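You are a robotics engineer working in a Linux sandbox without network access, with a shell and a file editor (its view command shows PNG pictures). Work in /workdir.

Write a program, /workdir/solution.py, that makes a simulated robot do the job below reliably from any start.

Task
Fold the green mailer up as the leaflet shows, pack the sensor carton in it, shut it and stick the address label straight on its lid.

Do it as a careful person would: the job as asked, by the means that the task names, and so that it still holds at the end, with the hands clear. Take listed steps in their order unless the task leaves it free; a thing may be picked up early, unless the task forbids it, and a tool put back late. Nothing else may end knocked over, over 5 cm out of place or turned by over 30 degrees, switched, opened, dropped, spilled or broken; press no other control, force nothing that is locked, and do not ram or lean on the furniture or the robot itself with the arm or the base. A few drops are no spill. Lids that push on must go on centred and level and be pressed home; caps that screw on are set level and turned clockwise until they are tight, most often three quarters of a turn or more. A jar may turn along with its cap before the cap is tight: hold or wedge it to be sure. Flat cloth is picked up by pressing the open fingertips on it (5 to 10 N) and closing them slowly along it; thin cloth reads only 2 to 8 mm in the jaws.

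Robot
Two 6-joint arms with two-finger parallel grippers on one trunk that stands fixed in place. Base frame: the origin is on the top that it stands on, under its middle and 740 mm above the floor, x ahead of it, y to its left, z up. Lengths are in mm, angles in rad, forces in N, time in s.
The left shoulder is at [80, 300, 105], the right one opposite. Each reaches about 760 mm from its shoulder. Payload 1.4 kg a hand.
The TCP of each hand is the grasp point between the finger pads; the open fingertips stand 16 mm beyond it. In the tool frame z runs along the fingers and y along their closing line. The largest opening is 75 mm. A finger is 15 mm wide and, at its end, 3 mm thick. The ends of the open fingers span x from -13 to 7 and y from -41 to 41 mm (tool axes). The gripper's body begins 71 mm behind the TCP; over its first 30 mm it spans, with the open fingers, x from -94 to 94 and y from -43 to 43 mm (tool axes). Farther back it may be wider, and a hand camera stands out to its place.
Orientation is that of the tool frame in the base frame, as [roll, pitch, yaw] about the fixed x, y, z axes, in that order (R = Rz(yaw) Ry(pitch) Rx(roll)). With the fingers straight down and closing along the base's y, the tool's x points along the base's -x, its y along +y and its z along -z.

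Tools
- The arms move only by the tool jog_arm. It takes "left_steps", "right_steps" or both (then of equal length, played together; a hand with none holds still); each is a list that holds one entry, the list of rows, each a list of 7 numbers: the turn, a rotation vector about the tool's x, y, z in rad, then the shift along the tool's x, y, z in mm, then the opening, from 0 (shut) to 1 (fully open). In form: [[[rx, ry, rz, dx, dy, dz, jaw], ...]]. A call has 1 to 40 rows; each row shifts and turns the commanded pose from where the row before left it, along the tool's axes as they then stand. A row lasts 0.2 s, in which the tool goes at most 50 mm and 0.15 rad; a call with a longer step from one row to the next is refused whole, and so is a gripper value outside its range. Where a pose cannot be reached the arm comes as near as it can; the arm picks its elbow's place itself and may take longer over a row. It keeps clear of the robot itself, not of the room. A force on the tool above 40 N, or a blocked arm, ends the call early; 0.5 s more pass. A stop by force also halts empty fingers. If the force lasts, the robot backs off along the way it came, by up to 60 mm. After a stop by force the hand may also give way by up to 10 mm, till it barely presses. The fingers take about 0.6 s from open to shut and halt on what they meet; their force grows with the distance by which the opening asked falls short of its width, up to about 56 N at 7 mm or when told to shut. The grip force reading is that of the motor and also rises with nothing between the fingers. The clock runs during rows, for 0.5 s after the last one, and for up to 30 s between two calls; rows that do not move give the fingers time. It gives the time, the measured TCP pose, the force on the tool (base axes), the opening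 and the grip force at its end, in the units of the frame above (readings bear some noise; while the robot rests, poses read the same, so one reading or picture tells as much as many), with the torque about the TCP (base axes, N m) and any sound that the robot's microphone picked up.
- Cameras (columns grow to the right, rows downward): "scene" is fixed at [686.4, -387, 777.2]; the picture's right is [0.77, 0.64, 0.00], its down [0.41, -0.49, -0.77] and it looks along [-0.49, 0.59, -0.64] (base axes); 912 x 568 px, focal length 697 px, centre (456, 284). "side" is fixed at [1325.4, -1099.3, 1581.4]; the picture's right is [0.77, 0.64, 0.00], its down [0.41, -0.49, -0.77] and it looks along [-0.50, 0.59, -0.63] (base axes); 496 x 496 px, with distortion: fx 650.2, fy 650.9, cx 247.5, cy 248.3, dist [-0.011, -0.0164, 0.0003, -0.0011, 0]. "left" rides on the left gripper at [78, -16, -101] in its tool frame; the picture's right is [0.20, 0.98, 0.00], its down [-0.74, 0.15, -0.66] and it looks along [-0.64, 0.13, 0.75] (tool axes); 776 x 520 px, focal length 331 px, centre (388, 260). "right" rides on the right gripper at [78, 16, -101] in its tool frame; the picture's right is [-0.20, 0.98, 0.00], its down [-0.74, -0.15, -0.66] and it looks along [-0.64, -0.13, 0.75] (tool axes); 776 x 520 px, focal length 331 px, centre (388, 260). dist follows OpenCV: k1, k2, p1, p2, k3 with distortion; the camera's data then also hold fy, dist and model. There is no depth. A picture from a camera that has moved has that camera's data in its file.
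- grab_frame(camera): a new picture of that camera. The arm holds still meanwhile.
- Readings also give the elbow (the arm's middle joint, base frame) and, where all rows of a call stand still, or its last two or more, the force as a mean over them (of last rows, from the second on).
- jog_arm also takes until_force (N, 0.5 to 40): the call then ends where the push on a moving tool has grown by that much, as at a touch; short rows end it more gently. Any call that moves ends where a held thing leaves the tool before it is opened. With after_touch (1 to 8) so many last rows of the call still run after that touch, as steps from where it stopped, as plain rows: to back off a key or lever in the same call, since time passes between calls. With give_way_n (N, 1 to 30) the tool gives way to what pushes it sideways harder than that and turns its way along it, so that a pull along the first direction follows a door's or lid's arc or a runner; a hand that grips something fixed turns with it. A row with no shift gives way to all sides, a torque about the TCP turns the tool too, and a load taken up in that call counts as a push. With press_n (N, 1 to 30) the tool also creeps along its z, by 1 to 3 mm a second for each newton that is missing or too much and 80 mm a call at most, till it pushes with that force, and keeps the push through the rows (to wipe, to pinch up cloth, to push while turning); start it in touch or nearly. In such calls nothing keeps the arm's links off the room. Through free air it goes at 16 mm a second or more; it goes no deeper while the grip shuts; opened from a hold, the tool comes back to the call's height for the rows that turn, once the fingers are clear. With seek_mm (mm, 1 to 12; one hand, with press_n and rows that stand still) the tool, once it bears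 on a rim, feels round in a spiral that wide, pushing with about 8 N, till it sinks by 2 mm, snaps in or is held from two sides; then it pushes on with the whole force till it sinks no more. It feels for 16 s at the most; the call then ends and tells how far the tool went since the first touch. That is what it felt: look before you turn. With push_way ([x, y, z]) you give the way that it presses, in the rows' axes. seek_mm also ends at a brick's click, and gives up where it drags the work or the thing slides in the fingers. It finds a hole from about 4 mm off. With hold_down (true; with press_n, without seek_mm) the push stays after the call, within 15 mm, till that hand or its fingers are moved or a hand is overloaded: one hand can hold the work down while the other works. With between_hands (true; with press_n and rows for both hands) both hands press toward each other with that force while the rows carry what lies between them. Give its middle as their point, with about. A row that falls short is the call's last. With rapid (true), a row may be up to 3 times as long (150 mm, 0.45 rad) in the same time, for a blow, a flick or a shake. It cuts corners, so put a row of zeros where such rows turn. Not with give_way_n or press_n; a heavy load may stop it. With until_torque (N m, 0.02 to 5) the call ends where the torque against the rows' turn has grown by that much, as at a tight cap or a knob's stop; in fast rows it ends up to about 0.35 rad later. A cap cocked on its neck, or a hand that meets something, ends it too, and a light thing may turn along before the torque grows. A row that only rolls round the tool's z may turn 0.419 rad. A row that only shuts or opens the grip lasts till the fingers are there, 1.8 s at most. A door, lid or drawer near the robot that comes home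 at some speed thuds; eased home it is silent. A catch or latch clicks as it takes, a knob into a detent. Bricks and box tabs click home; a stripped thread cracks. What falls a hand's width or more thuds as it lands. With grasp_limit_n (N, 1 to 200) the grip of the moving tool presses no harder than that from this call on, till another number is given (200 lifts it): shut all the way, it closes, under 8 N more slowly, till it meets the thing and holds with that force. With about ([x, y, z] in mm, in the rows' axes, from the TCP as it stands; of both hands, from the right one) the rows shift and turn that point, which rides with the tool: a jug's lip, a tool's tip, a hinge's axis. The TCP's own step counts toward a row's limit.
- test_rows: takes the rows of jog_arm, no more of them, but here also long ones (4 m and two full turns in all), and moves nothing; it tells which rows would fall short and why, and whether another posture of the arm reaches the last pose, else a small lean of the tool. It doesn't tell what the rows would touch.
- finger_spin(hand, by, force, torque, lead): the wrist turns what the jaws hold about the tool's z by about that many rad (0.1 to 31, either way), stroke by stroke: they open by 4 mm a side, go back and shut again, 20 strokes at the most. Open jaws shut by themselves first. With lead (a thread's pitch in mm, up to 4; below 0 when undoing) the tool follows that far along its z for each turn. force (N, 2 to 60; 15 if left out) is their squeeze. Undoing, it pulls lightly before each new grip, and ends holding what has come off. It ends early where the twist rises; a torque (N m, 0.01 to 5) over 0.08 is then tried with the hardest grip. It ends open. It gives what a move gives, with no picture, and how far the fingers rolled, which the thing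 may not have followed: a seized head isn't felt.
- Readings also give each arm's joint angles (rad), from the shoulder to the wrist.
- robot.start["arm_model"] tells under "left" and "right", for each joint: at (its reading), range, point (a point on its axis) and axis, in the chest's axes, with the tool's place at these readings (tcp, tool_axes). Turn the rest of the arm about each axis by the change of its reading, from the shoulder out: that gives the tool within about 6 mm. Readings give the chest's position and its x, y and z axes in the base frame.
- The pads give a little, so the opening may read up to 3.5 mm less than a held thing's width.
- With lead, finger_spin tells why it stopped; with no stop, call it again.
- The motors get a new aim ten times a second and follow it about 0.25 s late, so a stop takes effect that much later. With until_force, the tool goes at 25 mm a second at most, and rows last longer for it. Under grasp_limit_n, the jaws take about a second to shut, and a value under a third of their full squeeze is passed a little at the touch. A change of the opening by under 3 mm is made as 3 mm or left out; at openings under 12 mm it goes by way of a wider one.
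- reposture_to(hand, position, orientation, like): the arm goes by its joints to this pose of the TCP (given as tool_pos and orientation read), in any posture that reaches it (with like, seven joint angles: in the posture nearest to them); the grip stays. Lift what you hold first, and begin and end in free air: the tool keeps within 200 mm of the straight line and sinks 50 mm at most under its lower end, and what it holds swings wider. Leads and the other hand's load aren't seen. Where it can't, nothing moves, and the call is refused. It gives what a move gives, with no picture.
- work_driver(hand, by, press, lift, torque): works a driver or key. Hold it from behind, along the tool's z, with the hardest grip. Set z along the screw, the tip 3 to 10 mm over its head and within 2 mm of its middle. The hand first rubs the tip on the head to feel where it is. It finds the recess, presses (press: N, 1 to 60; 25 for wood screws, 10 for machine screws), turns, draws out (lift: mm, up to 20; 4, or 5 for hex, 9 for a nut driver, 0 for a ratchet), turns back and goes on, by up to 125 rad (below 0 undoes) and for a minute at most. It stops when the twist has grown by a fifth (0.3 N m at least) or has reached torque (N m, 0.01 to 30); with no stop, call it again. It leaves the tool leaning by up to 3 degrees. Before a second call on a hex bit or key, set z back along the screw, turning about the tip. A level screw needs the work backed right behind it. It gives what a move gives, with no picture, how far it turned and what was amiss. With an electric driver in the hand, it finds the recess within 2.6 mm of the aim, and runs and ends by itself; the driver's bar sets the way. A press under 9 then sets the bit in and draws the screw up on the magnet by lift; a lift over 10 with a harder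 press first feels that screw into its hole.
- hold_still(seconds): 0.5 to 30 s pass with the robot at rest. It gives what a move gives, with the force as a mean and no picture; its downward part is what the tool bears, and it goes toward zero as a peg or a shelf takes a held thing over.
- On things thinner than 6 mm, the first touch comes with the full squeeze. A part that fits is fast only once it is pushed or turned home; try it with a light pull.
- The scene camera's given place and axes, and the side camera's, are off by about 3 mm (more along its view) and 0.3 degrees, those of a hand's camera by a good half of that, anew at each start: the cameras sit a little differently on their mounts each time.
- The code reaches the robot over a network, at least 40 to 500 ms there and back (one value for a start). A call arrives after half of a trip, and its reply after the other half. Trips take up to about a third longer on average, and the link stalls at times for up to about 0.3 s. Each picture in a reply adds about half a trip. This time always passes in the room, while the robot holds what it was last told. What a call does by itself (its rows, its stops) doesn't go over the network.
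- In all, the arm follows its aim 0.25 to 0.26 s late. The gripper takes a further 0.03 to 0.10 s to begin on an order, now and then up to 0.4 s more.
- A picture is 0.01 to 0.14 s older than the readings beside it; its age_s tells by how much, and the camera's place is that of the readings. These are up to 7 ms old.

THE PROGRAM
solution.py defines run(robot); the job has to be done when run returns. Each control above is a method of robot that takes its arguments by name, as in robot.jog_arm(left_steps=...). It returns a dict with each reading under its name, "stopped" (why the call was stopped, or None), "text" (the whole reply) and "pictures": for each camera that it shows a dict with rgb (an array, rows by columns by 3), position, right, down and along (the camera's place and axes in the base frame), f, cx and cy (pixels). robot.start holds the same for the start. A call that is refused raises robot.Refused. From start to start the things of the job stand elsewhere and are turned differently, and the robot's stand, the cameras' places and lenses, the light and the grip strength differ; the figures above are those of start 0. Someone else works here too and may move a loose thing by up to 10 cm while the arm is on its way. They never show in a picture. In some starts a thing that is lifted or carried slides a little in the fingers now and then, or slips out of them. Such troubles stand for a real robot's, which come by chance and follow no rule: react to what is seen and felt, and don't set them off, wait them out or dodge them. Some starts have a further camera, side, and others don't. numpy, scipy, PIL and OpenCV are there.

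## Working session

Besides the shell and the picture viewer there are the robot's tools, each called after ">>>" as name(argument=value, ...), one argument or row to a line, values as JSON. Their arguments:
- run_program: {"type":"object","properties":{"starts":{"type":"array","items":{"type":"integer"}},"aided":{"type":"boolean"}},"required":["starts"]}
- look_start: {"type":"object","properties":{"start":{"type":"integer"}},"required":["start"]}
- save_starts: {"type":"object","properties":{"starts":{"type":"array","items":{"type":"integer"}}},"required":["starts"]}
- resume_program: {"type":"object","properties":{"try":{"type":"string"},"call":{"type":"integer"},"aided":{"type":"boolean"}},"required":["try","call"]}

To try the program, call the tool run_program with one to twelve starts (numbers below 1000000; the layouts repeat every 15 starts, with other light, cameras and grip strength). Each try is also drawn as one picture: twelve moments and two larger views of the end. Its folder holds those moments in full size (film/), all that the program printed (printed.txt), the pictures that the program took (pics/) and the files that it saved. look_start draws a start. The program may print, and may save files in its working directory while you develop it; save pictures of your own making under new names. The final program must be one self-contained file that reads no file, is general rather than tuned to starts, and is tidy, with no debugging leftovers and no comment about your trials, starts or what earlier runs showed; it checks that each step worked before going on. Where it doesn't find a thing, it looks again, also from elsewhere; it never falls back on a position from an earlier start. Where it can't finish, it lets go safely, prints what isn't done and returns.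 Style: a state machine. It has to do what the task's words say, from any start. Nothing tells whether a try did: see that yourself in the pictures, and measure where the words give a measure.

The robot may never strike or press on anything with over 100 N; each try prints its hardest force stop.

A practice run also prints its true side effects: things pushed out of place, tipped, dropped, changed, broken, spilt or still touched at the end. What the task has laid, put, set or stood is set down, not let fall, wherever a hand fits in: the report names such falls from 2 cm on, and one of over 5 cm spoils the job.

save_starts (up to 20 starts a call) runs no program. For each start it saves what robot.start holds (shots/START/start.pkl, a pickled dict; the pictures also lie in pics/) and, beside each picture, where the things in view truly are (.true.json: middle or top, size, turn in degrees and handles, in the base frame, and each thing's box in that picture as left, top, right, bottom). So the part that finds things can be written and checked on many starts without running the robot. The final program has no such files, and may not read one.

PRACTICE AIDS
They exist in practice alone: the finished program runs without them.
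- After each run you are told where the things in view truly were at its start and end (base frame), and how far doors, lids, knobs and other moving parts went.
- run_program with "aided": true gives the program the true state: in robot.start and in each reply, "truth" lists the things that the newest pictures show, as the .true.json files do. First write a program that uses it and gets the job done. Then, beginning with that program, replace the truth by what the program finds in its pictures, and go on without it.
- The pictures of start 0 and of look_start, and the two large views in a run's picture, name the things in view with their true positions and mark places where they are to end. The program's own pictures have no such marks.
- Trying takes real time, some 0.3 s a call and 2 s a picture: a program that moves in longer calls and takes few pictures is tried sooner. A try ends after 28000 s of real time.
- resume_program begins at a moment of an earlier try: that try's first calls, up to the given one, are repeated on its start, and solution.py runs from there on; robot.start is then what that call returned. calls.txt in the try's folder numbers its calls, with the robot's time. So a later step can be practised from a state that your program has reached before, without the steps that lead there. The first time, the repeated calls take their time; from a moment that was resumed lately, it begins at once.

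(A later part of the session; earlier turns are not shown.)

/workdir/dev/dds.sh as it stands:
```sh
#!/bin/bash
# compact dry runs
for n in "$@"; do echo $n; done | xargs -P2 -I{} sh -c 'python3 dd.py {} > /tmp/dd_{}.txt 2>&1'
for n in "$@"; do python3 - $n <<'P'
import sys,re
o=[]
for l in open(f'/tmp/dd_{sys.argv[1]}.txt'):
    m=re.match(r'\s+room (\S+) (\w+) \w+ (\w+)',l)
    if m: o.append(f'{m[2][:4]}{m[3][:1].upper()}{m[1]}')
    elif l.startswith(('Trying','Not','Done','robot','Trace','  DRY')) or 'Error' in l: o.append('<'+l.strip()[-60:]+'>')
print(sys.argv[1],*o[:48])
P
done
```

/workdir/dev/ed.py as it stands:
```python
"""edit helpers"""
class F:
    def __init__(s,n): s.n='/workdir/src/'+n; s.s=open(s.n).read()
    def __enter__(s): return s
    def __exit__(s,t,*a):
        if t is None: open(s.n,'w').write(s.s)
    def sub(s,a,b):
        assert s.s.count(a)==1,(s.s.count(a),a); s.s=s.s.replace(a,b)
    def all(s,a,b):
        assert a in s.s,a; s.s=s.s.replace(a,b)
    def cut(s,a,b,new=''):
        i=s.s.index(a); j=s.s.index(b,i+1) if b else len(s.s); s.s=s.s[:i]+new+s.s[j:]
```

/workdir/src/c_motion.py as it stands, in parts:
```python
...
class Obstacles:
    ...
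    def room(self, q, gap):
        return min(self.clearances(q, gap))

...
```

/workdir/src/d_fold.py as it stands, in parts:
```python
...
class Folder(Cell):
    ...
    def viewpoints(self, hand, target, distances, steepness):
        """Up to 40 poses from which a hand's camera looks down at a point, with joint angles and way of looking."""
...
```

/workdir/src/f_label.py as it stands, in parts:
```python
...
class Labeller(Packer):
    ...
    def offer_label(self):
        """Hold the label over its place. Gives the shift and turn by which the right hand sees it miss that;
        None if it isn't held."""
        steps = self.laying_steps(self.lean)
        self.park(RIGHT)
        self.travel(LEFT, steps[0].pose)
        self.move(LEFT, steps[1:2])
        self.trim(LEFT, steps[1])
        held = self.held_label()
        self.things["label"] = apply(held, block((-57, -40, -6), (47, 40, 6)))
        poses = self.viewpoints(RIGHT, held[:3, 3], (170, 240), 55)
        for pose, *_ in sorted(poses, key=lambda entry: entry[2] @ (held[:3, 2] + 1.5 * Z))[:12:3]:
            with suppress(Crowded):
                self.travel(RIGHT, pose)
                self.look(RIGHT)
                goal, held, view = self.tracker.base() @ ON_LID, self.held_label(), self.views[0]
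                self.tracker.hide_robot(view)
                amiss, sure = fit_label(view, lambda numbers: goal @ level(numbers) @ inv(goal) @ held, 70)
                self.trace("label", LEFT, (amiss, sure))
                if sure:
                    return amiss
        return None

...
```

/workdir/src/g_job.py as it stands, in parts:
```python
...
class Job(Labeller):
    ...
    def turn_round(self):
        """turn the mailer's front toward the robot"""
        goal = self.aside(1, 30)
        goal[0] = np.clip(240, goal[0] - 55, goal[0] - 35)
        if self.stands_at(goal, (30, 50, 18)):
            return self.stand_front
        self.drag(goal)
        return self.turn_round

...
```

```bash
cd /workdir; cat src/a_geom.py src/c_motion.py
```

```text
import cv2
import numpy as np
from scipy.ndimage import map_coordinates
from scipy.spatial import ConvexHull, cKDTree
from scipy.spatial.transform import Rotation

LEFT, RIGHT = "left", "right"
HANDS = (LEFT, RIGHT)
X, Y, Z = np.eye(3)


# ---------------------------------------------------------------- geometry

def vec(*v):
    return np.array(v, float)


def unit(v):
    return np.asarray(v, float) / np.linalg.norm(v)


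def sin(degrees):
    return np.sin(np.radians(degrees))


def cos(degrees):
    return np.cos(np.radians(degrees))


def cross(a, b):
    return vec(a[1] * b[2] - a[2] * b[1], a[2] * b[0] - a[0] * b[2], a[0] * b[1] - a[1] * b[0])


def rotv(v):
    return cv2.Rodrigues(np.asarray(v, float))[0]


def logv(R):
    return Rotation.from_matrix(R).as_rotvec()


def rot(axis, degrees):
    return rotv(np.asarray(axis, float) * np.radians(degrees))


def frame(p=(0, 0, 0), R=np.eye(3), blank=np.eye(4)):
    T = blank.copy()
    T[:3, :3], T[:3, 3] = R, p
    return T


def inv(T):
    return frame(-T[:3, :3].T @ T[:3, 3], T[:3, :3].T)


def apply(T, points):
    return np.asarray(points, float) @ T[:3, :3].T + T[:3, 3]


def turn_about(point, axis, degrees):
    R = rot(axis, degrees)
    return frame(point - R @ point, R)


def blend(A, B, t):
    R = A[:3, :3] @ rotv(t * logv(A[:3, :3].T @ B[:3, :3]))
    return frame(A[:3, 3] * (1 - t) + B[:3, 3] * t, R)


def orthonormal(M):
    u, _, vt = np.linalg.svd(M)
    return u @ vt


def attitude(along, camera_side):
    """Tool axes with the fingers pointing `along` and the camera toward `camera_side`."""
    z = unit(along)
    x = unit(camera_side - z * (z @ camera_side))
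    return np.array([x, cross(z, x), z]).T


def aimed(heading, pitch, roll):
    """Tool axes with the fingers toward `heading`, `pitch` under the level; the camera is on top at roll 0."""
    return rot(Z, heading) @ rot(Y, 90 + pitch) @ rot(Z, 180 + roll)


def placed(point, R, tool_point):
    """The tool pose with axes R that puts `tool_point` (tool frame) at `point`."""
    return frame(np.asarray(point, float) - R @ np.asarray(tool_point, float), R)


def cuboid(xs, ys, zs):
    return np.array([(x, y, z) for x in xs for y in ys for z in zs], float)


def block(low, high):
    """Points all over the walls and the top of an upright block."""
    grid = cuboid(*(np.linspace(a, b, int((b - a) / 12) + 2) for a, b in zip(low, high)))
    return grid[np.isclose(grid, high).any(1) | np.isclose(grid, low)[:, :2].any(1)]


# ---------------------------------------------------------------- the arms

JOINTS = [0, 1, 3, 4, 5, 6]
SERVO_STIFFNESS = vec(80, 80, 80, 10, 10, 10)  # N m / rad
TIP = vec(-3, 0, 16)                           # middle of the fingertips, tool frame
BALL = np.array([unit(p) for p in cuboid((-1, 0, 1), (-1, 0, 1), (-1, 0, 1)) if p.any()])


class Arm:
    """Kinematics of one arm, in terms of its readings."""

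    def __init__(self, start, hand):
        model, chest = start["arm_model"][hand], vec(*start["chest position"])
        self.home = np.array(model["at"])[JOINTS]
        self.limits = np.array(model["range"])[JOINTS]
        self.points = np.array(model["point"])[JOINTS] + chest
        self.axes = np.array([unit(a) for a in np.array(model["axis"])[JOINTS]])
        self.tool = frame(model["tcp"] + chest, orthonormal(np.array(model["tool_axes"]).T))
        self.camera_y = -18 if hand == LEFT else 18
        self.parts = {}
        self.limits[1, 0] = -0.9    # the upper arm doesn't lean far back
        self.limits[2] = 0.35, 2.8  # the elbow is neither straight nor folded onto the arm
        wrist = self.points[5] + self.axes[5] * ((self.points[4] - self.points[5]) @ self.axes[5])
        self.wrist = apply(inv(self.tool), wrist)
        self.radial, self.across = np.cross(self.axes[1], Z), np.cross(self.axes[5], self.axes[4])
        self.plane = [self.flat(point) for point in (*self.points[1:4], wrist)]

    def chain(self, q):
        """The tool pose, and a point on and the direction of each joint's axis."""
        T, points, axes = np.eye(4), [], []
        for p, a, d in zip(self.points, self.axes, q - self.home):
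            points.append(apply(T, p))
            axes.append(T[:3, :3] @ a)
            R = rotv(a * d)
            T = T @ frame(p - R @ p, R)
        return T @ self.tool, np.array(points), np.array(axes)

    def pose(self, q):
        return self.chain(q)[0]

    def jacobian(self, q):
        T, points, axes = self.chain(q)
        return T, np.vstack([np.cross(axes, T[:3, 3] - points).T, axes.T])

    def flat(self, point):
        """A place in the arm's plane at its home readings, as reach + 1j * height."""
        return (point - self.points[0]) @ self.radial + 1j * point[2]

    def solve(self, T):
        """The joint angles for pose T, stops aside; None if it is too far."""
        wrist = apply(T, self.wrist) - self.points[0]
        swing = np.angle((wrist[0] + 1j * wrist[1]) / (self.radial[0] + 1j * self.radial[1]))
        R = rotv(-swing * Z) @ T[:3, :3] @ self.tool[:3, :3].T
        now, home = R @ self.axes[5], self.axes[5]
        yaw = np.arcsin(home @ self.axes[1]) - np.arcsin(np.clip(now @ self.axes[1], -1, 1))
        yaw *= np.sign(self.across @ self.axes[1])
        pitch = -np.angle((now @ self.radial + 1j * now[2]) / (home @ self.radial + 1j * home[2]))
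        shoulder, elbow, knuckle, rest = self.plane
        goal = (np.hypot(*wrist[:2]) + 1j * (wrist[2] + self.points[0][2])
                - (rest - knuckle) * np.exp(-1j * pitch) - shoulder)
        upper, fore = elbow - shoulder, knuckle - elbow
        cosine = (abs(goal) ** 2 + abs(upper) ** 2 - abs(fore) ** 2) / (2 * abs(goal) * abs(upper))
        if abs(cosine) > 1:
            return None
        raised = goal / abs(goal) * abs(upper) * np.exp(1j * np.arccos(cosine))
        first, second = -np.angle(raised / upper), -np.angle((goal - raised) / fore)
        rolled = (rotv(pitch * self.axes[1]) @ rotv(yaw * self.axes[4])).T @ R @ self.axes[4]
        roll = np.arctan2(rolled @ self.across, rolled @ self.axes[4])
        turns = vec(swing * self.axes[0][2], first, second - first, pitch - second, yaw, roll)
        middle = self.limits.mean(1)
        return middle + (self.home + turns - middle + np.pi) % (2 * np.pi) - np.pi

    def margin(self, q):
        """The least distance of the joints from their stops."""
        return -np.inf if q is None else np.minimum(q - self.limits[:, 0], self.limits[:, 1] - q).min()

    def weight_torques(self, q):
        """Rough torques (N m) that the arm's own weight puts on its joints."""
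        T, P, axes = self.chain(q)
        places = np.array([(P[1] + P[2]) / 2, (P[2] + P[3]) / 2, P[3], P[4], P[5], apply(T, (-44, 0, -90))])
        masses, borne_by = vec(1.4, 1.0, 0.4, 0.4, 0.4, 0.7), vec(1, 2, 3, 3, 4, 5)
        borne = masses * (borne_by >= np.arange(6)[:, None])
        levers = borne @ places - borne.sum(1)[:, None] * P
        return 9.8e-3 * (levers[:, 0] * axes[:, 1] - levers[:, 1] * axes[:, 0])

    def hand_parts(self, gap):
        """The convex bodies (tool frame) that cover the two fingers, the rail, the motor and the camera."""
        gap = round(gap)
        if gap not in self.parts:
            tip = np.array([(4, 0, 16), (-9, 0, 16), (4, 3, 16), (-9, 3, 16), (5, 0, -17), (-40, 0, -17),
                            (5, 8, -17), (-40, 8, -17)], float) + (0, gap / 2, 0)
            root = np.array([(5, 0, -17), (-40, 0, -17), (5, 8, -17), (-40, 8, -17), (5, -2, -52), (5, 27, -42),
                             (-108, -2, -52), (-108, 34, -44)], float) + (0, gap / 2, 0)
            half, mirror = max(56, gap / 2 + 45), (1, -1, 1)
            self.parts[gap] = [Body(points) for points in (
                tip, tip * mirror, root, root * mirror, cuboid((-100, 5), (-half, half), (-82, -50)),
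                cuboid((-76, -16), (-30, 30), (-215, -82)), cuboid((-16, 80), (-24, 24), (-124, -108)),
                BALL * 22 + (86, self.camera_y, -111))]
        return self.parts[gap]

    def links(self, joint_points, joint_axes):
        """The foot, the links and the wrist's motor as capsules: two ends and a radius each."""
        P = joint_points
        return [(P[0] * (1, 1, 0) + 30 * Z, P[1], 52), (P[1], P[2], 48), (P[2], P[3], 68), (P[3], P[5], 48),
                (P[4], P[4] + 28 * joint_axes[4], 38)]


class Body:
    """A convex body."""

    def __init__(self, points):
        hull = ConvexHull(points)
        self.corners, self.planes = points[hull.vertices], np.unique(hull.equations.round(4), axis=0)
        pairs = self.corners[:, None], self.corners[None]
        spots = np.vstack([(pairs[0] * t + pairs[1] * (1 - t)).reshape(-1, 3) for t in (0, 0.2, 0.4)])
        self.cloud = np.vstack([self.corners, spots[np.unique((spots / 16).round(), axis=0, return_index=True)[1]]])

    def distance(self, points):
        return (points @ self.planes[:, :3].T + self.planes[:, 3]).max(1).min()


def capsule_distance(points, a, b, radius):
    along = np.clip((points - a) @ (b - a) / ((b - a) @ (b - a)), 0, 1)
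    return np.linalg.norm(points - a - along[:, None] * (b - a), axis=1).min() - radius


# ---------------------------------------------------------------- the mailer
# Mailer frame: origin on the table under the middle of the base, x toward the front wall, z up.
# Sides are named by the sign of y.

CARD = 3.0
HALF_DEPTH, HALF_WIDTH = 56.5, 88.0
WALL = 58.0
SIDES = (1, -1)


class Panel:
    """One stiff panel of the blank; it folds upward about its crease."""

    def __init__(self, parent, crease, outward, corners, cut):
        self.parent = parent
        self.crease = vec(*crease, CARD / 2)
        self.outward = vec(*outward, 0)
        self.axis = np.cross(self.outward, Z)
        self.corners = np.array(corners, float)
        self.length = ((self.corners - crease) @ outward).max()
        self.stiffness = 0.031 * np.ptp(self.corners @ self.axis[:2])  # N mm / degree
        hull = cv2.convexHull(self.corners.astype(np.float32))[:, 0].astype(float)
        edges = np.roll(hull, -1, 0) - hull
        inward = np.c_[-edges[:, 1], edges[:, 0]] / np.linalg.norm(edges, axis=1)[:, None]
        self.fence = inward, (inward * hull).sum(1)
        low, high = hull.min(0), hull.max(0)
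        grid = cuboid(np.arange(low[0], high[0], 12), np.arange(low[1], high[1], 12), [0])[:, :2]
        rim = [a + e * t for a, e in zip(hull, edges) for t in np.arange(0, 1, 7 / np.linalg.norm(e))]
        cloud = np.vstack([grid[self.depth_inside(grid) > 4], rim])
        self.cloud = np.c_[cloud, np.full(len(cloud), CARD / 2)]
        self.faces = [np.c_[hull, np.full(len(hull), z)] for z in (0, CARD)]
        self.slab = np.vstack(self.faces)
        cuts, outline = self.along([np.array(line, float) for line in cut]), self.along([np.vstack([hull, hull[0]])])
        if len(cuts):
            outline = outline[cKDTree(cuts[:, :3]).query(outline[:, :3])[0] > 4]
        self.spots, self.normals = np.hsplit(np.vstack([cuts, outline]), 2)
        self.cut = np.arange(len(self.spots)) < len(cuts)

    def along(self, lines):
        """Spots on these lines of the panel's rim, each followed by its outward normal."""
        rows = [np.zeros((0, 6))]
        for a, b in (pair for line in lines for pair in zip(line, line[1:])):
            count, normal = int(np.linalg.norm(b - a) / 4), unit((b - a)[::-1] * (1, -1))
            normal *= np.sign(normal @ (a - self.corners.mean(0)))
            rows += [np.r_[a + (b - a) * (i + 0.5) / count, 0, normal, 0] for i in range(count)]
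        return np.vstack(rows)

    def depth_inside(self, xy):
        return (xy @ self.fence[0].T - self.fence[1]).min(-1)


def make_panels():
    def both(half):
        return half + [(u, -v) for u, v in half[::-1]]

    def each(*lines):
        return [[(u, s * v) for u, v in line] for line in lines for s in SIDES]

    tuck = [(-225, 73.3), (-258, 72.6), (-267.4, 69.2), (-273.2, 63), (-276.5, 55)]
    panels = {
        "base": Panel(None, (0, 0), (1, 0), both([(-56.5, 88), (56.5, 88)]),
                      each([(19, 80.0), (41, 80.0)], [(-19, 80.0), (-41, 80.0)])),
        "front": Panel("base", (56.5, 0), (1, 0), both([(56.5, 85), (114.5, 85)]),
                       each([(114.5, 12), (114.5, 84)])),
        "back": Panel("base", (-56.5, 0), (-1, 0), both([(-56.5, 85), (-115, 85)]), []),
        "lid": Panel("back", (-115, 0), (-1, 0), both([(-115, 77), (-225, 77)]), []),
        "tuck": Panel("lid", (-225, 0), (-1, 0), both(tuck), [both(tuck)]),
    }
    for s in SIDES:
        def side(points):
            return [(u, s * v) for u, v in points]

        for wall, f in (("front", 1), ("back", -1)):
            ear = side([(f * u, v) for u, v in
                        [(112.5, 85), (111, 113), (97, 138), (63.5, 138), (60.5, 135), (60, 85)]])
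            panels[wall + " ear", s] = Panel(wall, (0, s * 85), (0, s), ear, [ear])
        outer = side([(58.2, 88), (58.2, 146.4), (-58.2, 146.4), (-58.2, 88)])
        panels["outer", s] = Panel("base", (0, s * 88), (0, s), outer, [outer[:2], outer[2:]])
        panels["top", s] = Panel(("outer", s), (0, s * 146.4), (0, s),
                                 side([(54, 146.4), (54, 153), (-54, 153), (-54, 146.4)]), [])
        inner = side([(54, 153), (51.1, 209.6), (-51.1, 209.6), (-54, 153)])
        panels["inner", s] = Panel(("top", s), (0, s * 153), (0, s), inner,
                                   [side([(54, 153), (51.1, 209.6), (41, 209.6)]), side([(19, 209.6), (-19, 209.6)]),
                                    side([(-41, 209.6), (-51.1, 209.6), (-54, 153)])])
        wing = side([(-218.3, 77), (-201.3, 126.7), (-164, 126.7), (-155, 121.5), (-142.6, 113), (-128.8, 101),
                     (-118.6, 85.3), (-117, 77)])
        panels["wing", s] = Panel("lid", (0, s * 77), (0, s), wing, [wing[:-1]])
    return panels


PANELS = make_panels()
CREASES = list(PANELS)[1:]


def hangs_on(name, crease):
    return name is not None and (name == crease or hangs_on(PANELS[name].parent, crease))


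CARRIES = {crease: np.array([hangs_on(name, crease) for name in PANELS]) for crease in CREASES}


def panel_frames(base, angles):
    """For each panel the motion that takes it from the flat blank to where it is."""
    frames = {"base": base}
    for name in CREASES:
        panel = PANELS[name]
        frames[name] = frames[panel.parent] @ turn_about(panel.crease, panel.axis, angles[name])
    return frames


def panels_hit(frames, eye, points):
    """For each panel, how far along the rays from `eye` (1 = at `points`) it is met; inf for a miss."""
    hits = []
    for name, T in frames.items():
        start, rays = apply(inv(T), eye), T[:3, :3].T @ (points - eye).T
        face = CARD if start[2] > CARD / 2 else 0.0
        t = (face - start[2]) / np.where(np.abs(rays[2]) < 1e-9, 1e-9, rays[2])
        inward, limits = PANELS[name].fence
        inside = (inward @ (start[:2, None] + rays[:2] * t) > limits[:, None]).all(0)
< truncated lines 347-396 >
...[name].links(points, axes)
        self.other_hand = apply(tool, np.vstack([part.cloud for part in cell.arms[name].hand_parts(gap)]))

    def over_table(self, points):
        return np.maximum(points[..., 2] - self.cell.floor, points[..., 0] - self.cell.table_edge - 5).min()

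    def clearances(self, q, gap):
        """Room (mm) of the fingertips to the things, of the rest of the arm to them, and to the robot."""
        tool, points, axes = self.cell.tracker.true_chain(self.hand, q)
        parts, links = self.arm.hand_parts(gap), self.arm.links(points, axes)
        local = apply(inv(tool), self.cloud)
        local = np.vstack([local[np.abs(local + 90 * Z).max(1) < 170], 999 * Z])
        rooms = [min(part.distance(local) - CARD / 2, self.over_table(apply(tool, part.cloud))) for part in parts]
        rooms += [min(capsule_distance(self.cloud, *link), self.over_table(link[1]) - link[2]) for link in links[1:]]
        corners = apply(tool, np.vstack([part.corners for part in parts[2:]]))
        spine = np.vstack([a + (b - a) * np.linspace(0, 1, 7)[:, None] for a, b, _ in links[2:4]])
        local = apply(inv(tool), self.other_hand)
        other = [part.distance(local) for part in parts]
        other += [capsule_distance(self.other_hand, *link) for link in links[2:]]
        other += [min(capsule_distance(corners, *link), capsule_distance(spine, *link) - 50) for link in self.other_links]
        own = [capsule_distance(corners, *capsule) for capsule in MAST + links[:2]]
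        own += [capsule_distance(spine, *capsule) - 50 for capsule in MAST]
        own += [(points[5] - points[0]) @ cross(axes[1], Z) - 60, corners[:, 0].min() + 50]
        return min(rooms[:2]), min(rooms[2:]), min(min(own) - 5, (min(other) - self.cell.berth) / 2.5)

    def room(self, q, gap):
        return min(self.clearances(q, gap))

    def route(self, start, goal, gap, wanted=18.0):
        """Joint waypoints from start to goal that keep clear, by growing a tree from each end."""
        reach = vec(400, 400, 350, 220, 220, 110)
        ends = [(q, min(wanted, self.room(q, gap) - 1)) for q in (start, goal)]

        def length(a, b):
            return np.linalg.norm((a - b) * reach, axis=-1)

        def clear_up_to(a, b, widening=0.12):
            last, count = a, int(length(a, b) / 14) + 1
            for q in a + (b - a) * (np.arange(1, count + 1) / count)[:, None]:
                need = min([wanted] + [least + widening * length(q, end) for end, least in ends])
                if self.room(q, gap) < need:
                    return last, False
                last = q
            return b, True

        def shortened(way):
            result, at = [], 0
            while at < len(way) - 1:
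                at = next((i for i in range(len(way) - 1, at + 1, -1) if clear_up_to(way[at], way[i])[1]), at + 1)
                result.append(way[at])
            return result

        def drawn_back(q):
            pose = self.arm.pose(q)
            shifts = [-pose[:3, 2] * 45, 45 * Z, 80 * Z - pose[:3, 2] * 40, -pose[:3, 2] * 110,
                      90 * Y, -90 * Y, -70 * X]
            ends = [self.arm.solve(frame(shift) @ pose) for shift in shifts]
            return [[q]] + [[q, end] for end in ends if self.arm.margin(end) > 0.03 and clear_up_to(q, end, 0.02)[1]]

        if clear_up_to(start, goal)[1]:
            return [goal]
        trees = [drawn_back(start), drawn_back(goal)]
        for first, second in sorted(product(*trees), key=lambda pair: len(pair[0] + pair[1])):
            if clear_up_to(first[-1], second[-1])[1]:
                return shortened(first + second[::-1])
        random = np.random.default_rng(0)
        low, high = (self.arm.limits + (0.08, -0.08)).T
        for attempt in range(250):
            centre = start + (goal - start) * random.random()
            aim = np.clip(centre + random.standard_normal(6) * (50 + attempt) / reach, low, high)
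            ways = []
            for tree in trees if attempt % 2 else trees[::-1]:
                way = tree[length(np.array([way[-1] for way in tree]), aim).argmin()]
                aim, arrived = clear_up_to(way[-1], aim)
                if aim is way[-1]:
                    break
                tree.append(way + [aim])
                ways.append(tree[-1])
            if len(ways) == 2 and arrived:
                first, second = ways if attempt % 2 else ways[::-1]
                return shortened(first + second[-2::-1])
        if wanted > 5:
            return self.route(start, goal, gap, wanted / 2.2)
        raise Failed("found no free way for the %s arm" % self.hand)


BERTHS = (5, 25, 40, 60)  # mm kept from the other arm; the next is tried when the robot wants more


def opposite(hand):
    return RIGHT if hand == LEFT else LEFT


PARKING = {hand: frame((165, y, 180), attitude(vec(0.1, y / 1900, -1), vec(-1, -y / 250, 0)))
           for hand, y in ((LEFT, 525), (RIGHT, -525))}


class Cell:
    """The robot, moved by true poses, and what is known of the things around it."""

    def __init__(self, robot):
        self.robot, self.readings = robot, robot.start
        self.arms = {hand: Arm(robot.start, hand) for hand in HANDS}
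        self.tracker = Tracker(self.arms)
        self.aim = {hand: read_pose(robot.start, hand) for hand in HANDS}
        self.opening = {hand: self.gap(hand) for hand in HANDS}
        self.berth = BERTHS[0]
        self.correction = {hand: np.zeros(3) for hand in HANDS}
        self.table_edge, self.floor = np.inf, LABEL_HEIGHT
        self.things, self.holding, self.adrift = {}, {}, set()
        self.parking = {hand: self.arms[hand].solve(PARKING[hand]) for hand in HANDS}

    def joints(self, hand):
        return read_joints(self.readings, hand)

    def pose(self, hand):
        return self.tracker.true_pose(self.readings, hand)

    def gap(self, hand):
        return self.readings[hand + "_finger_gap"]

    def where(self, hand):
        return self.joints(hand), self.gap(hand)

    def planned_joints(self, hand, step):
        q = self.arms[hand].solve(step.pose)
        return None if q is None else q - self.tracker[hand, "zero"]

    def rate(self, hand, steps, floor=0.0):
        """The least room (about mm) that these steps (with no hand named: pairs of steps) leave,
        to things, to the robot and to the joints' stops."""
        checked, worst = [], np.inf
        for hand, step in product([hand], steps) if hand else (item for pair in steps for item in pair.items()):
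            q = self.planned_joints(hand, step)
            worst = min(worst, np.degrees(self.arms[hand].margin(q)) - 3)
            if worst < floor:
                return -np.inf
            checked.append((hand, q, step))
        for hand, q, step in checked[::-2] + checked[-2::-2]:
            other = step.beside and (self.planned_joints(opposite(hand), step.beside), step.beside.gap)
            tips, rest, robot = Obstacles(self, hand, step.frames, other, step.touch).clearances(q, step.gap)
            worst = min(worst, max(rest + 2, (rest + 8) / 6), robot)
            if worst < floor:
                return -np.inf
        return worst

    def ranked(self, steps_of, options, count=1, ample=14.0):
        """The best few of options (bonus, hand, details), by the room that `steps_of(*details)` leave plus bonus."""
        found = []
        for bonus, hand, details in sorted(options, key=lambda option: -option[0]):
            bar = found[-1][0] if len(found) == count else -np.inf
            if ample + bonus > bar:
                score = bonus + min(ample, self.rate(hand, steps_of(*details), max(0.0, bar - bonus)))
                if score > bar:
                    found = sorted(found + [(score, hand, details)], key=lambda plan: -plan[0])[:count]
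        return found

    def choose(self, what, steps_of, options):
        for _, hand, details in self.ranked(steps_of, options):
            return hand, details
        raise Failed("found no room to " + what)

    def aims(self, hand, steps):
        """The poses to command for these steps: soft joints need a lead to exert a force."""
        arm, result = self.arms[hand], []
        for step in steps:
            q = self.tracker.joints_for(hand, frame(self.correction[hand]) @ step.pose)
            if q is None:
                raise Failed("the %s arm can't reach a pose" % hand)
            lead = arm.jacobian(q)[1].T @ step.wrench() / 1000 / SERVO_STIFFNESS
            result.append((arm.pose(np.clip(q + lead, *(arm.limits + (0.01, -0.01)).T)), step.gap))
        return result

    def as_rows(self, hand, aims):
        moves = [inv(before) @ pose for (before, _), (pose, _) in zip([(self.aim[hand], 0), *aims], aims)]
        return {hand + "_steps": [[np.r_[logv(move[:3, :3]), move[:3, 3], np.clip(gap / 75, 0, 1)].tolist()
                                   for move, (_, gap) in zip(moves, aims)]]}

    def passes(self, hand, aims):
        """Ask the robot whether it would let the hand go through these aims beside the other arm."""
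        if opposite(hand) not in self.holding and self.parked(opposite(hand)):
            return True
        rows = self.as_rows(hand, aims[::-1 - len(aims) // 40][::-1])
        return "other arm" not in self.robot.test_rows(**rows)["text"]

    def play(self, aims, pace, turn=0.14, **options):
        """Run through the aims of one hand or both, by at most `pace` mm a row. False if it was stopped."""
        rows, last = {hand: [] for hand in aims}, {hand: (self.aim[hand], self.opening[hand]) for hand in aims}
        for index in range(max(map(len, aims.values()))):
            goals = {hand: way[min(index, len(way) - 1)] for hand, way in aims.items()}
            moves = [inv(last[hand][0]) @ goal[0] for hand, goal in goals.items()]
            count = int(max(max(np.linalg.norm(M[:3, 3]) / pace, np.linalg.norm(logv(M[:3, :3])) / turn)
                            for M in moves)) + 1
            for hand, (pose, gap) in goals.items():
                before = last[hand][1] if min(last[hand][1], gap) > 12 else gap
                rows[hand] += [(blend(last[hand][0], pose, t), before * (1 - t) + gap * t)
                               for t in np.arange(1, count + 1) / count]
            last = goals
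        for first in range(0, len(rows[hand]), 40):
            call = {}
            for hand in aims:
                part = rows[hand][first:first + 40]
                call.update(self.as_rows(hand, part))
                self.aim[hand], self.opening[hand] = part[-1]
            self.readings = self.robot.jog_arm(**call, **options)
            astray = [hand for hand in aims
                      if self.readings["stopped"] or hand + " hand out of reach" in self.readings["text"]]
            for hand in astray:
                self.aim[hand] = read_pose(self.readings, hand)
                self.adrift.add(hand)
            if astray:
                return False
        return True

    def anchor(self, hand):
        """After a stop the robot's aim is known only roughly: set it anew, in free air."""
        if hand in self.adrift:
            aim = self.aim[hand]
            self.readings = self.robot.reposture_to(
                hand=hand, position=aim[:3, 3].tolist(), like=self.readings[hand + "_joint angles"],
                orientation=Rotation.from_matrix(aim[:3, :3]).as_euler("xyz").tolist())
            self.adrift.discard(hand)

    def move(self, hand, steps, pace=15, **options):
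        return self.play({hand: self.aims(hand, steps)}, pace, **options)

    def trim(self, hand, step, axes=np.eye(3), times=2):
        """Correct this and the following commands by what the fingertips miss of a step, along the given axes."""
        for _ in range(times):
            miss = axes.T @ axes @ (apply(step.pose, TIP) - apply(self.pose(hand), TIP))
            if np.linalg.norm(miss) < 1.2:
                break
            miss *= min(1, 15 / np.linalg.norm(miss))
            self.correction[hand] += miss
            self.play({hand: [(frame(miss) @ self.aim[hand], self.opening[hand])]}, 10)

    def bear(self, hand, force):
        """Make the fingertips exert a further force where they are."""
        arm = self.arms[hand]
        q = arm.solve(self.aim[hand])
        lead = arm.jacobian(q)[1].T @ Step(self.aim[hand], force=force).wrench() / 1000 / SERVO_STIFFNESS
        self.play({hand: [(arm.pose(q + lead), self.opening[hand])]}, 10)

    def hold_down(self, hand, force, gap):
        """Press down until released; the fingers then open to `gap`."""
        self.holding[hand] = self.aim[hand], gap
        self.bear(hand, -force * Z)

    def release(self):
        while self.holding:
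            hand, (unloaded, gap) = self.holding.popitem()
            self.play({hand: [(unloaded, self.opening[hand])]}, 10)
            self.draw_off(hand, gap, 45)

    def draw_off(self, hand, gap, distance):
        """Open the fingers where they are and draw them back."""
        self.opening[hand], aim = gap, self.aim[hand]
        self.play({hand: [(aim, gap)] * 3 + [(aim @ frame(-distance * Z), gap)]}, 15)

    def set_gap(self, hand, gap, **options):
        self.opening[hand] = gap
        return self.play({hand: [(self.aim[hand], gap)]}, 1, **options)

    def way_to(self, hand, pose, gap):
        """Aims that lead through free air to a pose."""
        arm, start = self.arms[hand], self.joints(hand)
        goal = self.tracker.joints_for(hand, pose)
        if goal is None:
            raise Failed("the %s arm can't reach a pose" % hand)
        obstacles = Obstacles(self, hand, other=self.where(opposite(hand)))
        for wanted in (18, 28, 40):
            way, aims = [start] + obstacles.route(start, goal, max(gap, self.gap(hand)), wanted), []
            for a, b in zip(way, way[1:]):
                count = int(np.abs((b - a) * (1.2, 1.2, 1, 1, 1, 1)).max() / 0.11) + 1
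                aims += [(arm.pose(a + (b - a) * t), gap) for t in np.arange(1, count + 1) / count]
            if self.passes(hand, aims):
                return aims
        raise Crowded("the %s arm can't get past the other one" % hand)

    def travel(self, hand, pose, gap=0.0):
        """Go to a pose; where the robot falls short on the way, go on from there."""
        for _ in range(3):
            aims = self.way_to(hand, pose, gap)
            self.correction[hand][:] = 0
            if self.play({hand: aims}, 48, 0.148):
                return self.anchor(hand)
            if self.readings["stopped"]:
                break
        raise Failed("the %s arm did not get through" % hand)

    def parked(self, hand):
        return np.abs(self.joints(hand) - self.parking[hand]).max() < 0.15

    def park(self, hand):
        if hand not in self.holding and not self.parked(hand):
            self.travel(hand, PARKING[hand])

    def wait(self, seconds):
        self.readings = self.robot.hold_still(seconds=max(0.5, seconds))
```

```bash
cd /workdir; sed -n 1,260p src/d_fold.py
```

```text
from c_motion import *
from contextlib import suppress
from functools import lru_cache, partial


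# ---------------------------------------------------------------- working the card

LID_BACK = 8  # degrees by which the lid is kept leaning back
GRIP = 48    # N
EAR_STAGES = (-25, 0, 35, 70, 105, 145)
WORKER = {1: RIGHT, -1: LEFT}
WINGS = {hand: ("wing", side) for side, hand in WORKER.items()}
LOCKED = {"outer": 90, "top": 86, "inner": 94, "front ear": 90, "back ear": 90}
SPRUNG = {"outer": 51, "top": 50, "inner": 40}
KEEPS = 0.6  # share of a fold that stays after it has been held for some seconds


@lru_cache(maxsize=500)
def frames_at(x, y, yaw, *angles):
    return panel_frames(frame((x, y, 0), rot(Z, yaw)), dict(zip(CREASES, angles)))


class Folder(Cell):
    """Ways to watch the mailer, and to lift, grip, drag and fold its panels."""

    def __init__(self, robot):
        super().__init__(robot)
        self.views, self.riders = [], {}

    def posed(self, folds=(), place=None):
        """The panels' frames with some creases, or the mailer's place, changed."""
        folds = dict(folds)
        return frames_at(*(self.tracker["base"] if place is None else place),
                         *(folds.get(name, self.tracker.angle(name)) for name in CREASES))

    def expect(self, folds=(), sigma=6.0, shift=3.0, place=None):
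        """Tell the tracker what a move should have done."""
        for name, angle in dict(folds).items():
            if name not in self.tracker.fixed:
                self.tracker.reset(name, angle, sigma)
        if place is not None:
            self.tracker["base"][:] = place
        self.tracker.loosen("base", [shift, shift, shift / 2])

    def view(self, camera, covering=()):
        picture = self.robot.grab_frame(camera=camera)["pictures"][camera]
        riders = [apply(self.tracker.base(), corners) for corners in self.riders.values()]
        return self.tracker.prepare(View(camera, picture, self.readings), [*self.things.values(), *riders, *covering])

    def look(self, *hands, covering=()):
        """Bring the tracker up to date with the scene camera and these hands' cameras."""
        self.views = [self.view(camera, covering) for camera in (*hands, "scene")]
        if not self.tracker.update(self.views) and len(self.tracker.matched) >= 60:
            raise Failed("lost sight of the mailer")

    def viewpoints(self, hand, target, distances, steepness):
        """Up to 40 poses from which a hand's camera looks down at a point, with joint angles and way of looking."""
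        random, obstacles = np.random.default_rng(0), Obstacles(self, hand, other=self.where(opposite(hand)))
        side, found = 1 if hand == LEFT else -1, []
        eye, gaze = vec(78, -16 * side, -101), unit((-0.35, 0.07 * side, 0.93))
        for first, tilt, second in random.random((1500, 3)) * (360, 50, 360):
            R = rot(Z, first) @ rot(Y, 180 + tilt) @ rot(Z, second)
            if -(R @ gaze)[2] > sin(steepness) and len(found) < 40:
                pose = placed(target - R @ gaze * random.uniform(*distances), R, eye)
                q = self.arms[hand].solve(pose)
                if self.arms[hand].margin(q) > 0.15 and obstacles.room(q, 0) > 30:
                    found.append((pose, q, R @ gaze))
        return found

    def calibrate(self, hand, count):
        """Look at the mailer from several sides, so that the tracker learns the arm's errors."""
        self.park(opposite(hand))
        poses, used = self.viewpoints(hand, apply(self.tracker.base(), -15 * X), (210, 310), 38), [self.joints(hand)]
        for index in range(count if poses else 0):
            gaps = [min(np.linalg.norm((q - old) * (1, 1, 1, 1, 1, 0.6)) for old in used) for _, q, _ in poses]
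            pose, q, _ = poses[np.argmax(gaps) if index else np.argmin(gaps)]
            used.append(q)
            self.travel(hand, pose)
            self.look(hand)

    def view_from_above(self, point, distances=(230, 300)):
        """Pictures of a point by the nearer hand, from a new side: one, or none if it can't get there."""
        hand = LEFT if point[1] > 0 else RIGHT
        self.park(opposite(hand))
        poses = [(np.abs(q - self.joints(hand)).max(), pose)
                 for pose, q, _ in self.viewpoints(hand, point, distances, 65)]
        if not poses:
            return []
        self.travel(hand, min(poses, key=lambda entry: (entry[0] < 0.3, entry[0]))[1])
        return [self.view(hand)]

    def seek(self, what, finder, views):
        """A thing's place and the view that shows it: one of these, else by following hints and searching the table."""
        spots, hints = list(cuboid((130, 300), range(-520, 521, 260), [40])), []
        spots.sort(key=lambda spot: np.linalg.norm(spot - self.tracker.base()[:3, 3]))
        while spots:
            for view in views:
                self.tracker.hide_robot(view)
                place, sure = finder(view)
                if sure:
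                    return place, view
                if place is not None and sum(np.linalg.norm(place[:2] - hint) < 80 for hint in hints) < 3:
                    hints.append(place[:2])
                    spots.insert(0, vec(*place[:2], 40))
            views = self.view_from_above(spots.pop(0))
        raise Failed("did not find " + what)

    def arrive(self, hand, steps):
        first, planned = next(iter(steps)), self.tracker["base"].copy()
        self.travel(hand, first.pose, first.gap)
        self.look(hand)
        if np.abs((self.tracker["base"] - planned) * (1, 1, 2)).max() > 16:
            raise Failed("the mailer is not where it was")

    def approach(self, what, steps_of, options):
        """Choose a plan for one hand, go to its first step and look from there."""
        try:
            for self.berth in BERTHS:
                hand, details = self.choose(what, steps_of, options)
                self.park(opposite(hand))
                with suppress(Crowded):
                    self.arrive(hand, steps_of(*details))
                    if self.passes(hand, self.aims(hand, [step for step in steps_of(*details) if not step.beside])):
                        self.trace(what, hand, details)
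                        return hand, details
            raise Failed("found no room between the arms to " + what)
        finally:
            self.berth = BERTHS[0]

    def press_steps(self, spot, heading, pitch, roll):
        """The shut fingers come down on a spot of the base."""
        base = self.tracker.base()
        R = base[:3, :3] @ aimed(heading, pitch, roll)
        down = placed(apply(base, (*spot, CARD + 3 * cos(pitch))), R, TIP)
        return [Step(frame(20 * Z - R[:, 2] * 25) @ down), Step(frame(4 * Z) @ down),
                *[Step(frame(-2 * Z) @ down, force=-2 * Z)] * 3, Step(down, force=-7 * Z)]

    def pin_down(self, hand):
        """Hold the base down with a fingertip, clear of the back wall's way up; the front wall may give a little."""
        side, front = 1 if hand == LEFT else -1, self.tracker.angle("front") - 12
        stages = [self.posed({"front": front}), self.posed({"front": front, "back": 90, "lid": 0})]

        def steps_of(*aim):
            above, *_, down = self.press_steps(*aim)
            return [above] + [Step(down.pose, frames=frames, touch=["base"]) for frames in stages]

        options = [(-u / 10, hand, ((u, -side * v), side * heading, pitch, side * roll)) for u, v, heading, pitch, roll
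                   in product((15, 27), (30, 55), (130, 150, 170), (60, 70, 80), (135, 180, -135))]
        _, aim = self.approach("hold the base down", steps_of, options)
        self.move(hand, self.press_steps(*aim)[:-1], 10)
        self.hold_down(hand, 22, 0)
        self.trace("pins", hand)
        self.expect(shift=2)

    def slide(self, shift):
        """Draw the flat blank along the table under a fingertip."""
        def steps_of(*aim):
            steps = self.press_steps((-35, 0), *aim)
            return steps + [Step(frame(shift * t) @ steps[-1].pose, force=4 * unit(shift) - 8 * Z) for t in (0, 0.65, 1.3)]

        options = [(pitch / 10, hand, (heading, pitch, roll))
                   for hand, heading, pitch, roll in product(HANDS, (0, 90, -90), (90, 70, 50), (0, 180))]
        hand, details = self.approach("slide the blank", steps_of, options)
        self.move(hand, steps_of(*details), 10)
        self.trace("slid", hand)
        pose = self.pose(hand)
        self.move(hand, [Step(pose), Step(frame(20 * Z - pose[:3, 2] * 25) @ pose)], 12)
        self.expect(shift=5 + 0.25 * np.linalg.norm(shift), place=self.tracker["base"] + 0.9 * shift)
        self.look(hand)

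    # The front wall is first lifted where it juts over the table's edge: one fingertip presses behind
    # its crease, the other takes its cut edge, and the hand swings about the first.

    def pinch_steps(self, across, swing, flip):
        panel, frames = PANELS["front"], self.posed()
        outward, axis = (frames["base"][:3, :3] @ v for v in (panel.outward, panel.axis))
        R = attitude(-Z, flip * axis)
        side = np.sign(R[:, 1] @ outward)
        edge = apply(frames["front"], (HALF_DEPTH + WALL, across, CARD / 2))
        behind = min(22.0, 68 - WALL * cos(self.tracker.angle("front")))
        press = apply(frames["base"], (HALF_DEPTH - behind, across, CARD))
        dip = min(0.0, edge[2] - 13.5)

        def step(height, gap, force, turned):
            inner = TIP - side * (gap / 2 + 1.5) * Y
            pose = placed(press - outward * 1.5 + height * Z, rot(axis, turned) @ R, inner)
            return Step(pose, gap, -force * Z, inner, axis * 3 * (turned - dip), frames, ["front"])

        return [step(40 + edge[2], 75, 0, dip), step(5, 75, 0, dip), step(-2, 75, 2, dip), step(0, 75, 18, dip)] + [
            step(0, 67 - 12 * t * t, 18 + 4 * t, dip + (swing - dip) * t) for t in np.linspace(0, 1, 8)] + [
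            step(45, 75, 0, swing)]

    def overhang(self, across):
        return apply(self.tracker.base(), (HALF_DEPTH + WALL, across, 0))[0] - self.table_edge

    def pinch_up(self, places):
        options = [(swing / 2, hand, (across, swing, flip))
                   for swing, hand, across, flip in product((45, 38, 31, 24), HANDS, places, SIDES)]
        hand, details = self.approach("lift the front wall", self.pinch_steps, options)
        steps = self.pinch_steps(*details)
        for step in steps[4:-1]:
            step.gap = 0
        self.move(hand, steps[:2], 20)
        self.trim(hand, steps[1], np.eye(3)[:2], 1)
        outward = self.tracker.base()[:3, 0]
        for _ in range(3):
            self.move(hand, steps[1:2] + steps[2:3] * 3 + steps[3:4], 6)
            self.trace("pressed", hand)
            miss = outward @ apply(steps[3].pose - self.pose(hand), TIP)
            if abs(miss) < 3.5:
                break
            self.move(hand, steps[1:2], 6)
            self.correction[hand] += outward * miss
        self.move(hand, steps[4:5] * 3, 20, grasp_limit_n=9)
        self.trace("pinched", hand)
        self.move(hand, steps[5:-1], 10, turn=0.06)
        self.trace("swung", hand)
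        self.wait(4)
        self.move(hand, [Step(steps[-2].pose, 75)], 20)
        self.move(hand, steps[-1:], 20)
        rest = self.tracker.angle("front")
        self.expect({"front": max(rest, 0.5 * rest + 0.8 * details[1])}, 10, 6)
        self.look(hand)

    # A raised panel is gripped by its faces; the fingers may come steeper than it stands.

    def grip_step(self, name, grip, frames, gap=0.0, back=0.0, **load):
        spot, lean, flip = grip
        panel = PANELS[name]
        along, closing = panel.axis * sin(lean) - panel.outward * cos(lean), flip * Z
        R = np.array([cross(closing, along), closing, along]).T
        pose = frames[name] @ placed(vec(*spot, CARD / 2) + panel.outward * back, R, TIP)
        return Step(pose, gap, frames=frames, touch=[name], **load)

    def grip_depth(self, name, grip):
        return PANELS[name].length - PANELS[name].outward @ (vec(*grip[0], 0) - PANELS[name].crease)

    def scoop_steps(self, name, grip, steep):
        """From clear of the panel's edge to round it, with open fingers that stand at the angle `steep`."""
        depth, spot = self.grip_depth(name, grip), (*grip[0], CARD / 2)
        frames, final = self.posed(), self.posed({name: steep})
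        span = depth * sin(steep - self.tracker.angle(name))
        for back in (depth + 12, 0):
            step = self.grip_step(name, grip, final, span + CARD + 22, back)
            step.pose[:3, 3] += apply(frames[name], spot) - apply(final[name], spot) - final[name][:3, 2] * span / 2
            step.frames = frames
            yield step

    def scoop(self, hand, name, grip, steep):
        """The fingers wedge the panel lightly, then bend it to their own angle as they shut."""
        steps = list(self.scoop_steps(name, grip, steep))
        self.move(hand, steps[:1])
        self.trim(hand, steps[0], times=1)
        self.move(hand, steps[1:], 12)
        self.trace("around", hand)
        if steep - self.tracker.angle(name) > 15:
            self.set_gap(hand, 0, grasp_limit_n=8)
            self.trace("wedged", hand)
        self.move(hand, [self.grip_step(name, grip, self.posed({name: steep}))], 4, grasp_limit_n=GRIP)
        if self.gap(hand) > 3.5:
```

```bash
cd /workdir/dev; export OMP_NUM_THREADS=1; python3 - <<'E'
from ed import F
with F('d_fold.py') as f:
    f.sub('def viewpoints(self, hand, target, distances, steepness):','def viewpoints(self, hand, target, distances, steepness, room=30, most_tilt=50):')
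    f.sub('random.random((1500, 3)) * (360, 50, 360)','random.random((4000, 3)) * (360, most_tilt, 360)')
    f.sub('obstacles.room(q, 0) > 30:','obstacles.room(q, 0) > room:')
with F('f_label.py') as f:
    f.sub('poses = self.viewpoints(RIGHT, held[:3, 3], (170, 240), 55)','poses = self.viewpoints(RIGHT, held[:3, 3], (180, 270), 42, 14, 68)')
    f.sub('[:12:3]','[:8:2]')
with F('g_job.py') as f:
    f.sub('goal[0] = np.clip(240, goal[0] - 55, goal[0] - 35)','goal[0] = np.clip(240, goal[0] - 50, goal[0] - 42)')
E
grep -n "def aside" -A14 ../src/d_fold.py; cat dd.py; time ./dds.sh 1 2
```

```text
333:    def aside(self, side, more=0):
334-        """The station for work on one side: the nearer the table's edge, the farther from the working arm."""
335-        return vec(self.table_edge - 62, side * (50 + more + 2 * max(0, 380 - self.table_edge)), -180)
336-
337-    def stands_at(self, place, tolerances):
338-        return (np.abs(self.tracker["base"] - place) < tolerances).all()
339-
340-    def release(self):
341-        if self.holding:
342-            super().release()
343-            self.expect({"front": 83}, 4, 4)
344-
345-    def take(self, hand, place):
346-        """Grip the front wall, bring the mailer to a place and hold it down there."""
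347-        self.release()
"""dry run of the whole job: python3 dd.py starts..."""
from dj import *
import dry
EDGE={2:344,11:354}
class Dry(J):
    def view(s,*a): return None
    def look(s,*a,**k): s.views=[None,None]
    def survey(s):
        if s.resume: return super().survey()
        p=s.robot; s.table_edge=s.edge; s.tracker.reset('base',p.base(),1); T=s.T
        s.cplace=vec(*T['sensor carton']['centre'][:2],T['sensor carton']['yaw']); s.lplace=vec(*T['address label']['centre'][:2],T['address label']['yaw']-90,75)
        for pl in (s.cplace,s.lplace): s.view_from_above(pl[:3]*(1,1,0)); print('  view',s.pose(LEFT)[:3,3],s.pose(RIGHT)[:3,3])
        s.note_carton(s.cplace); s.note_label(s.lplace); s.floor=0; s.calibrate(LEFT,4); s.calibrate(RIGHT,3); return s.lift_front
    def seek(s,what,f,v): return (s.tracker['base'] if 'carton' in s.riders else s.cplace) if 'carton' in what else s.lplace,None
    def pack(s):
        Tracker.hide_robot=lambda *v:0
        e_pack.fit_carton=lambda v,at,seeds:(seeds[0],True); super().pack()
    def carry(s,hand,steps,pace): s.move(hand,[Step(t.pose) for t in steps],pace)
    def peel(s):
        f_label.find_label=lambda v:(None,False); f_label.fit_label=lambda *a:(np.zeros(3),True); Tracker.hide_robot=Tracker.update=lambda *v:0; super().peel()
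    def set_gap(s,hand,gap,**o):
        r=super().set_gap(hand,gap,**o); s.readings=dict(s.readings,text='click click'); return r
    def aims(s,hand,steps): return super().aims(hand,[Step(t.pose,t.gap) for t in steps])
    def choose(s,what,steps_of,options):
        h,d=super().choose(what,steps_of,options); r=s.rate(h,steps_of(*d),-99); print(f'   room {r:.0f} {what}')
        if r<4:
            import prim; prim.explain(s,steps_of,[(0,h,d)])
        return h,d
def things(n):
    T={}
    for f in glob.glob(f'/workdir/shots/{n}/pics/*.true.json'):
        t=json.load(open(f)); T.update({k['name']:k for k in (t['things'] if isinstance(t,dict) else t)})
    return T
if __name__=='__main__':
    for n in map(int,sys.argv[1:]):
        Dry.edge=EDGE.get(n,398); Dry.T={'address label':dict(centre=[110,565,75],yaw=90),'sensor carton':dict(centre=[120,-90,16],yaw=90),**things(n)}; f=dry.fake(f's{n}'); t0=time.time(); print('START',n); main(f,cls=Dry); print('robot s',f.rows*.2,'cpu',round(time.time()-t0))
1 slidB7 liftF8 dragM11 foldF3 holdB4 raisB16 takeM12 foldB4 takeM11 foldE6 foldE4 takeM9 foldE6 foldE4 tipM17 takeM11 rollA8 tipM15 takeM5 rollA8 packC1 creaW1 foldT6 takeL11 pinL10 presL14 <Done.> <robot s 639.4000000000001 cpu 27>
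2 slidB13 liftF12 liftF13 dragM11 foldF1 holdB5 raisB14 takeM5 foldB8 takeM7 foldE6 foldE3 takeM8 foldE6 foldE3 tipM9 takeM7 rollA9 tipM15 takeM1 rollA8 packC1 creaW1 foldT6 takeL14 pinL11 presL12 <Done.> <robot s 643.6 cpu 32>
real	0m32.504s
user	0m59.633s
sys	0m0.244s
```

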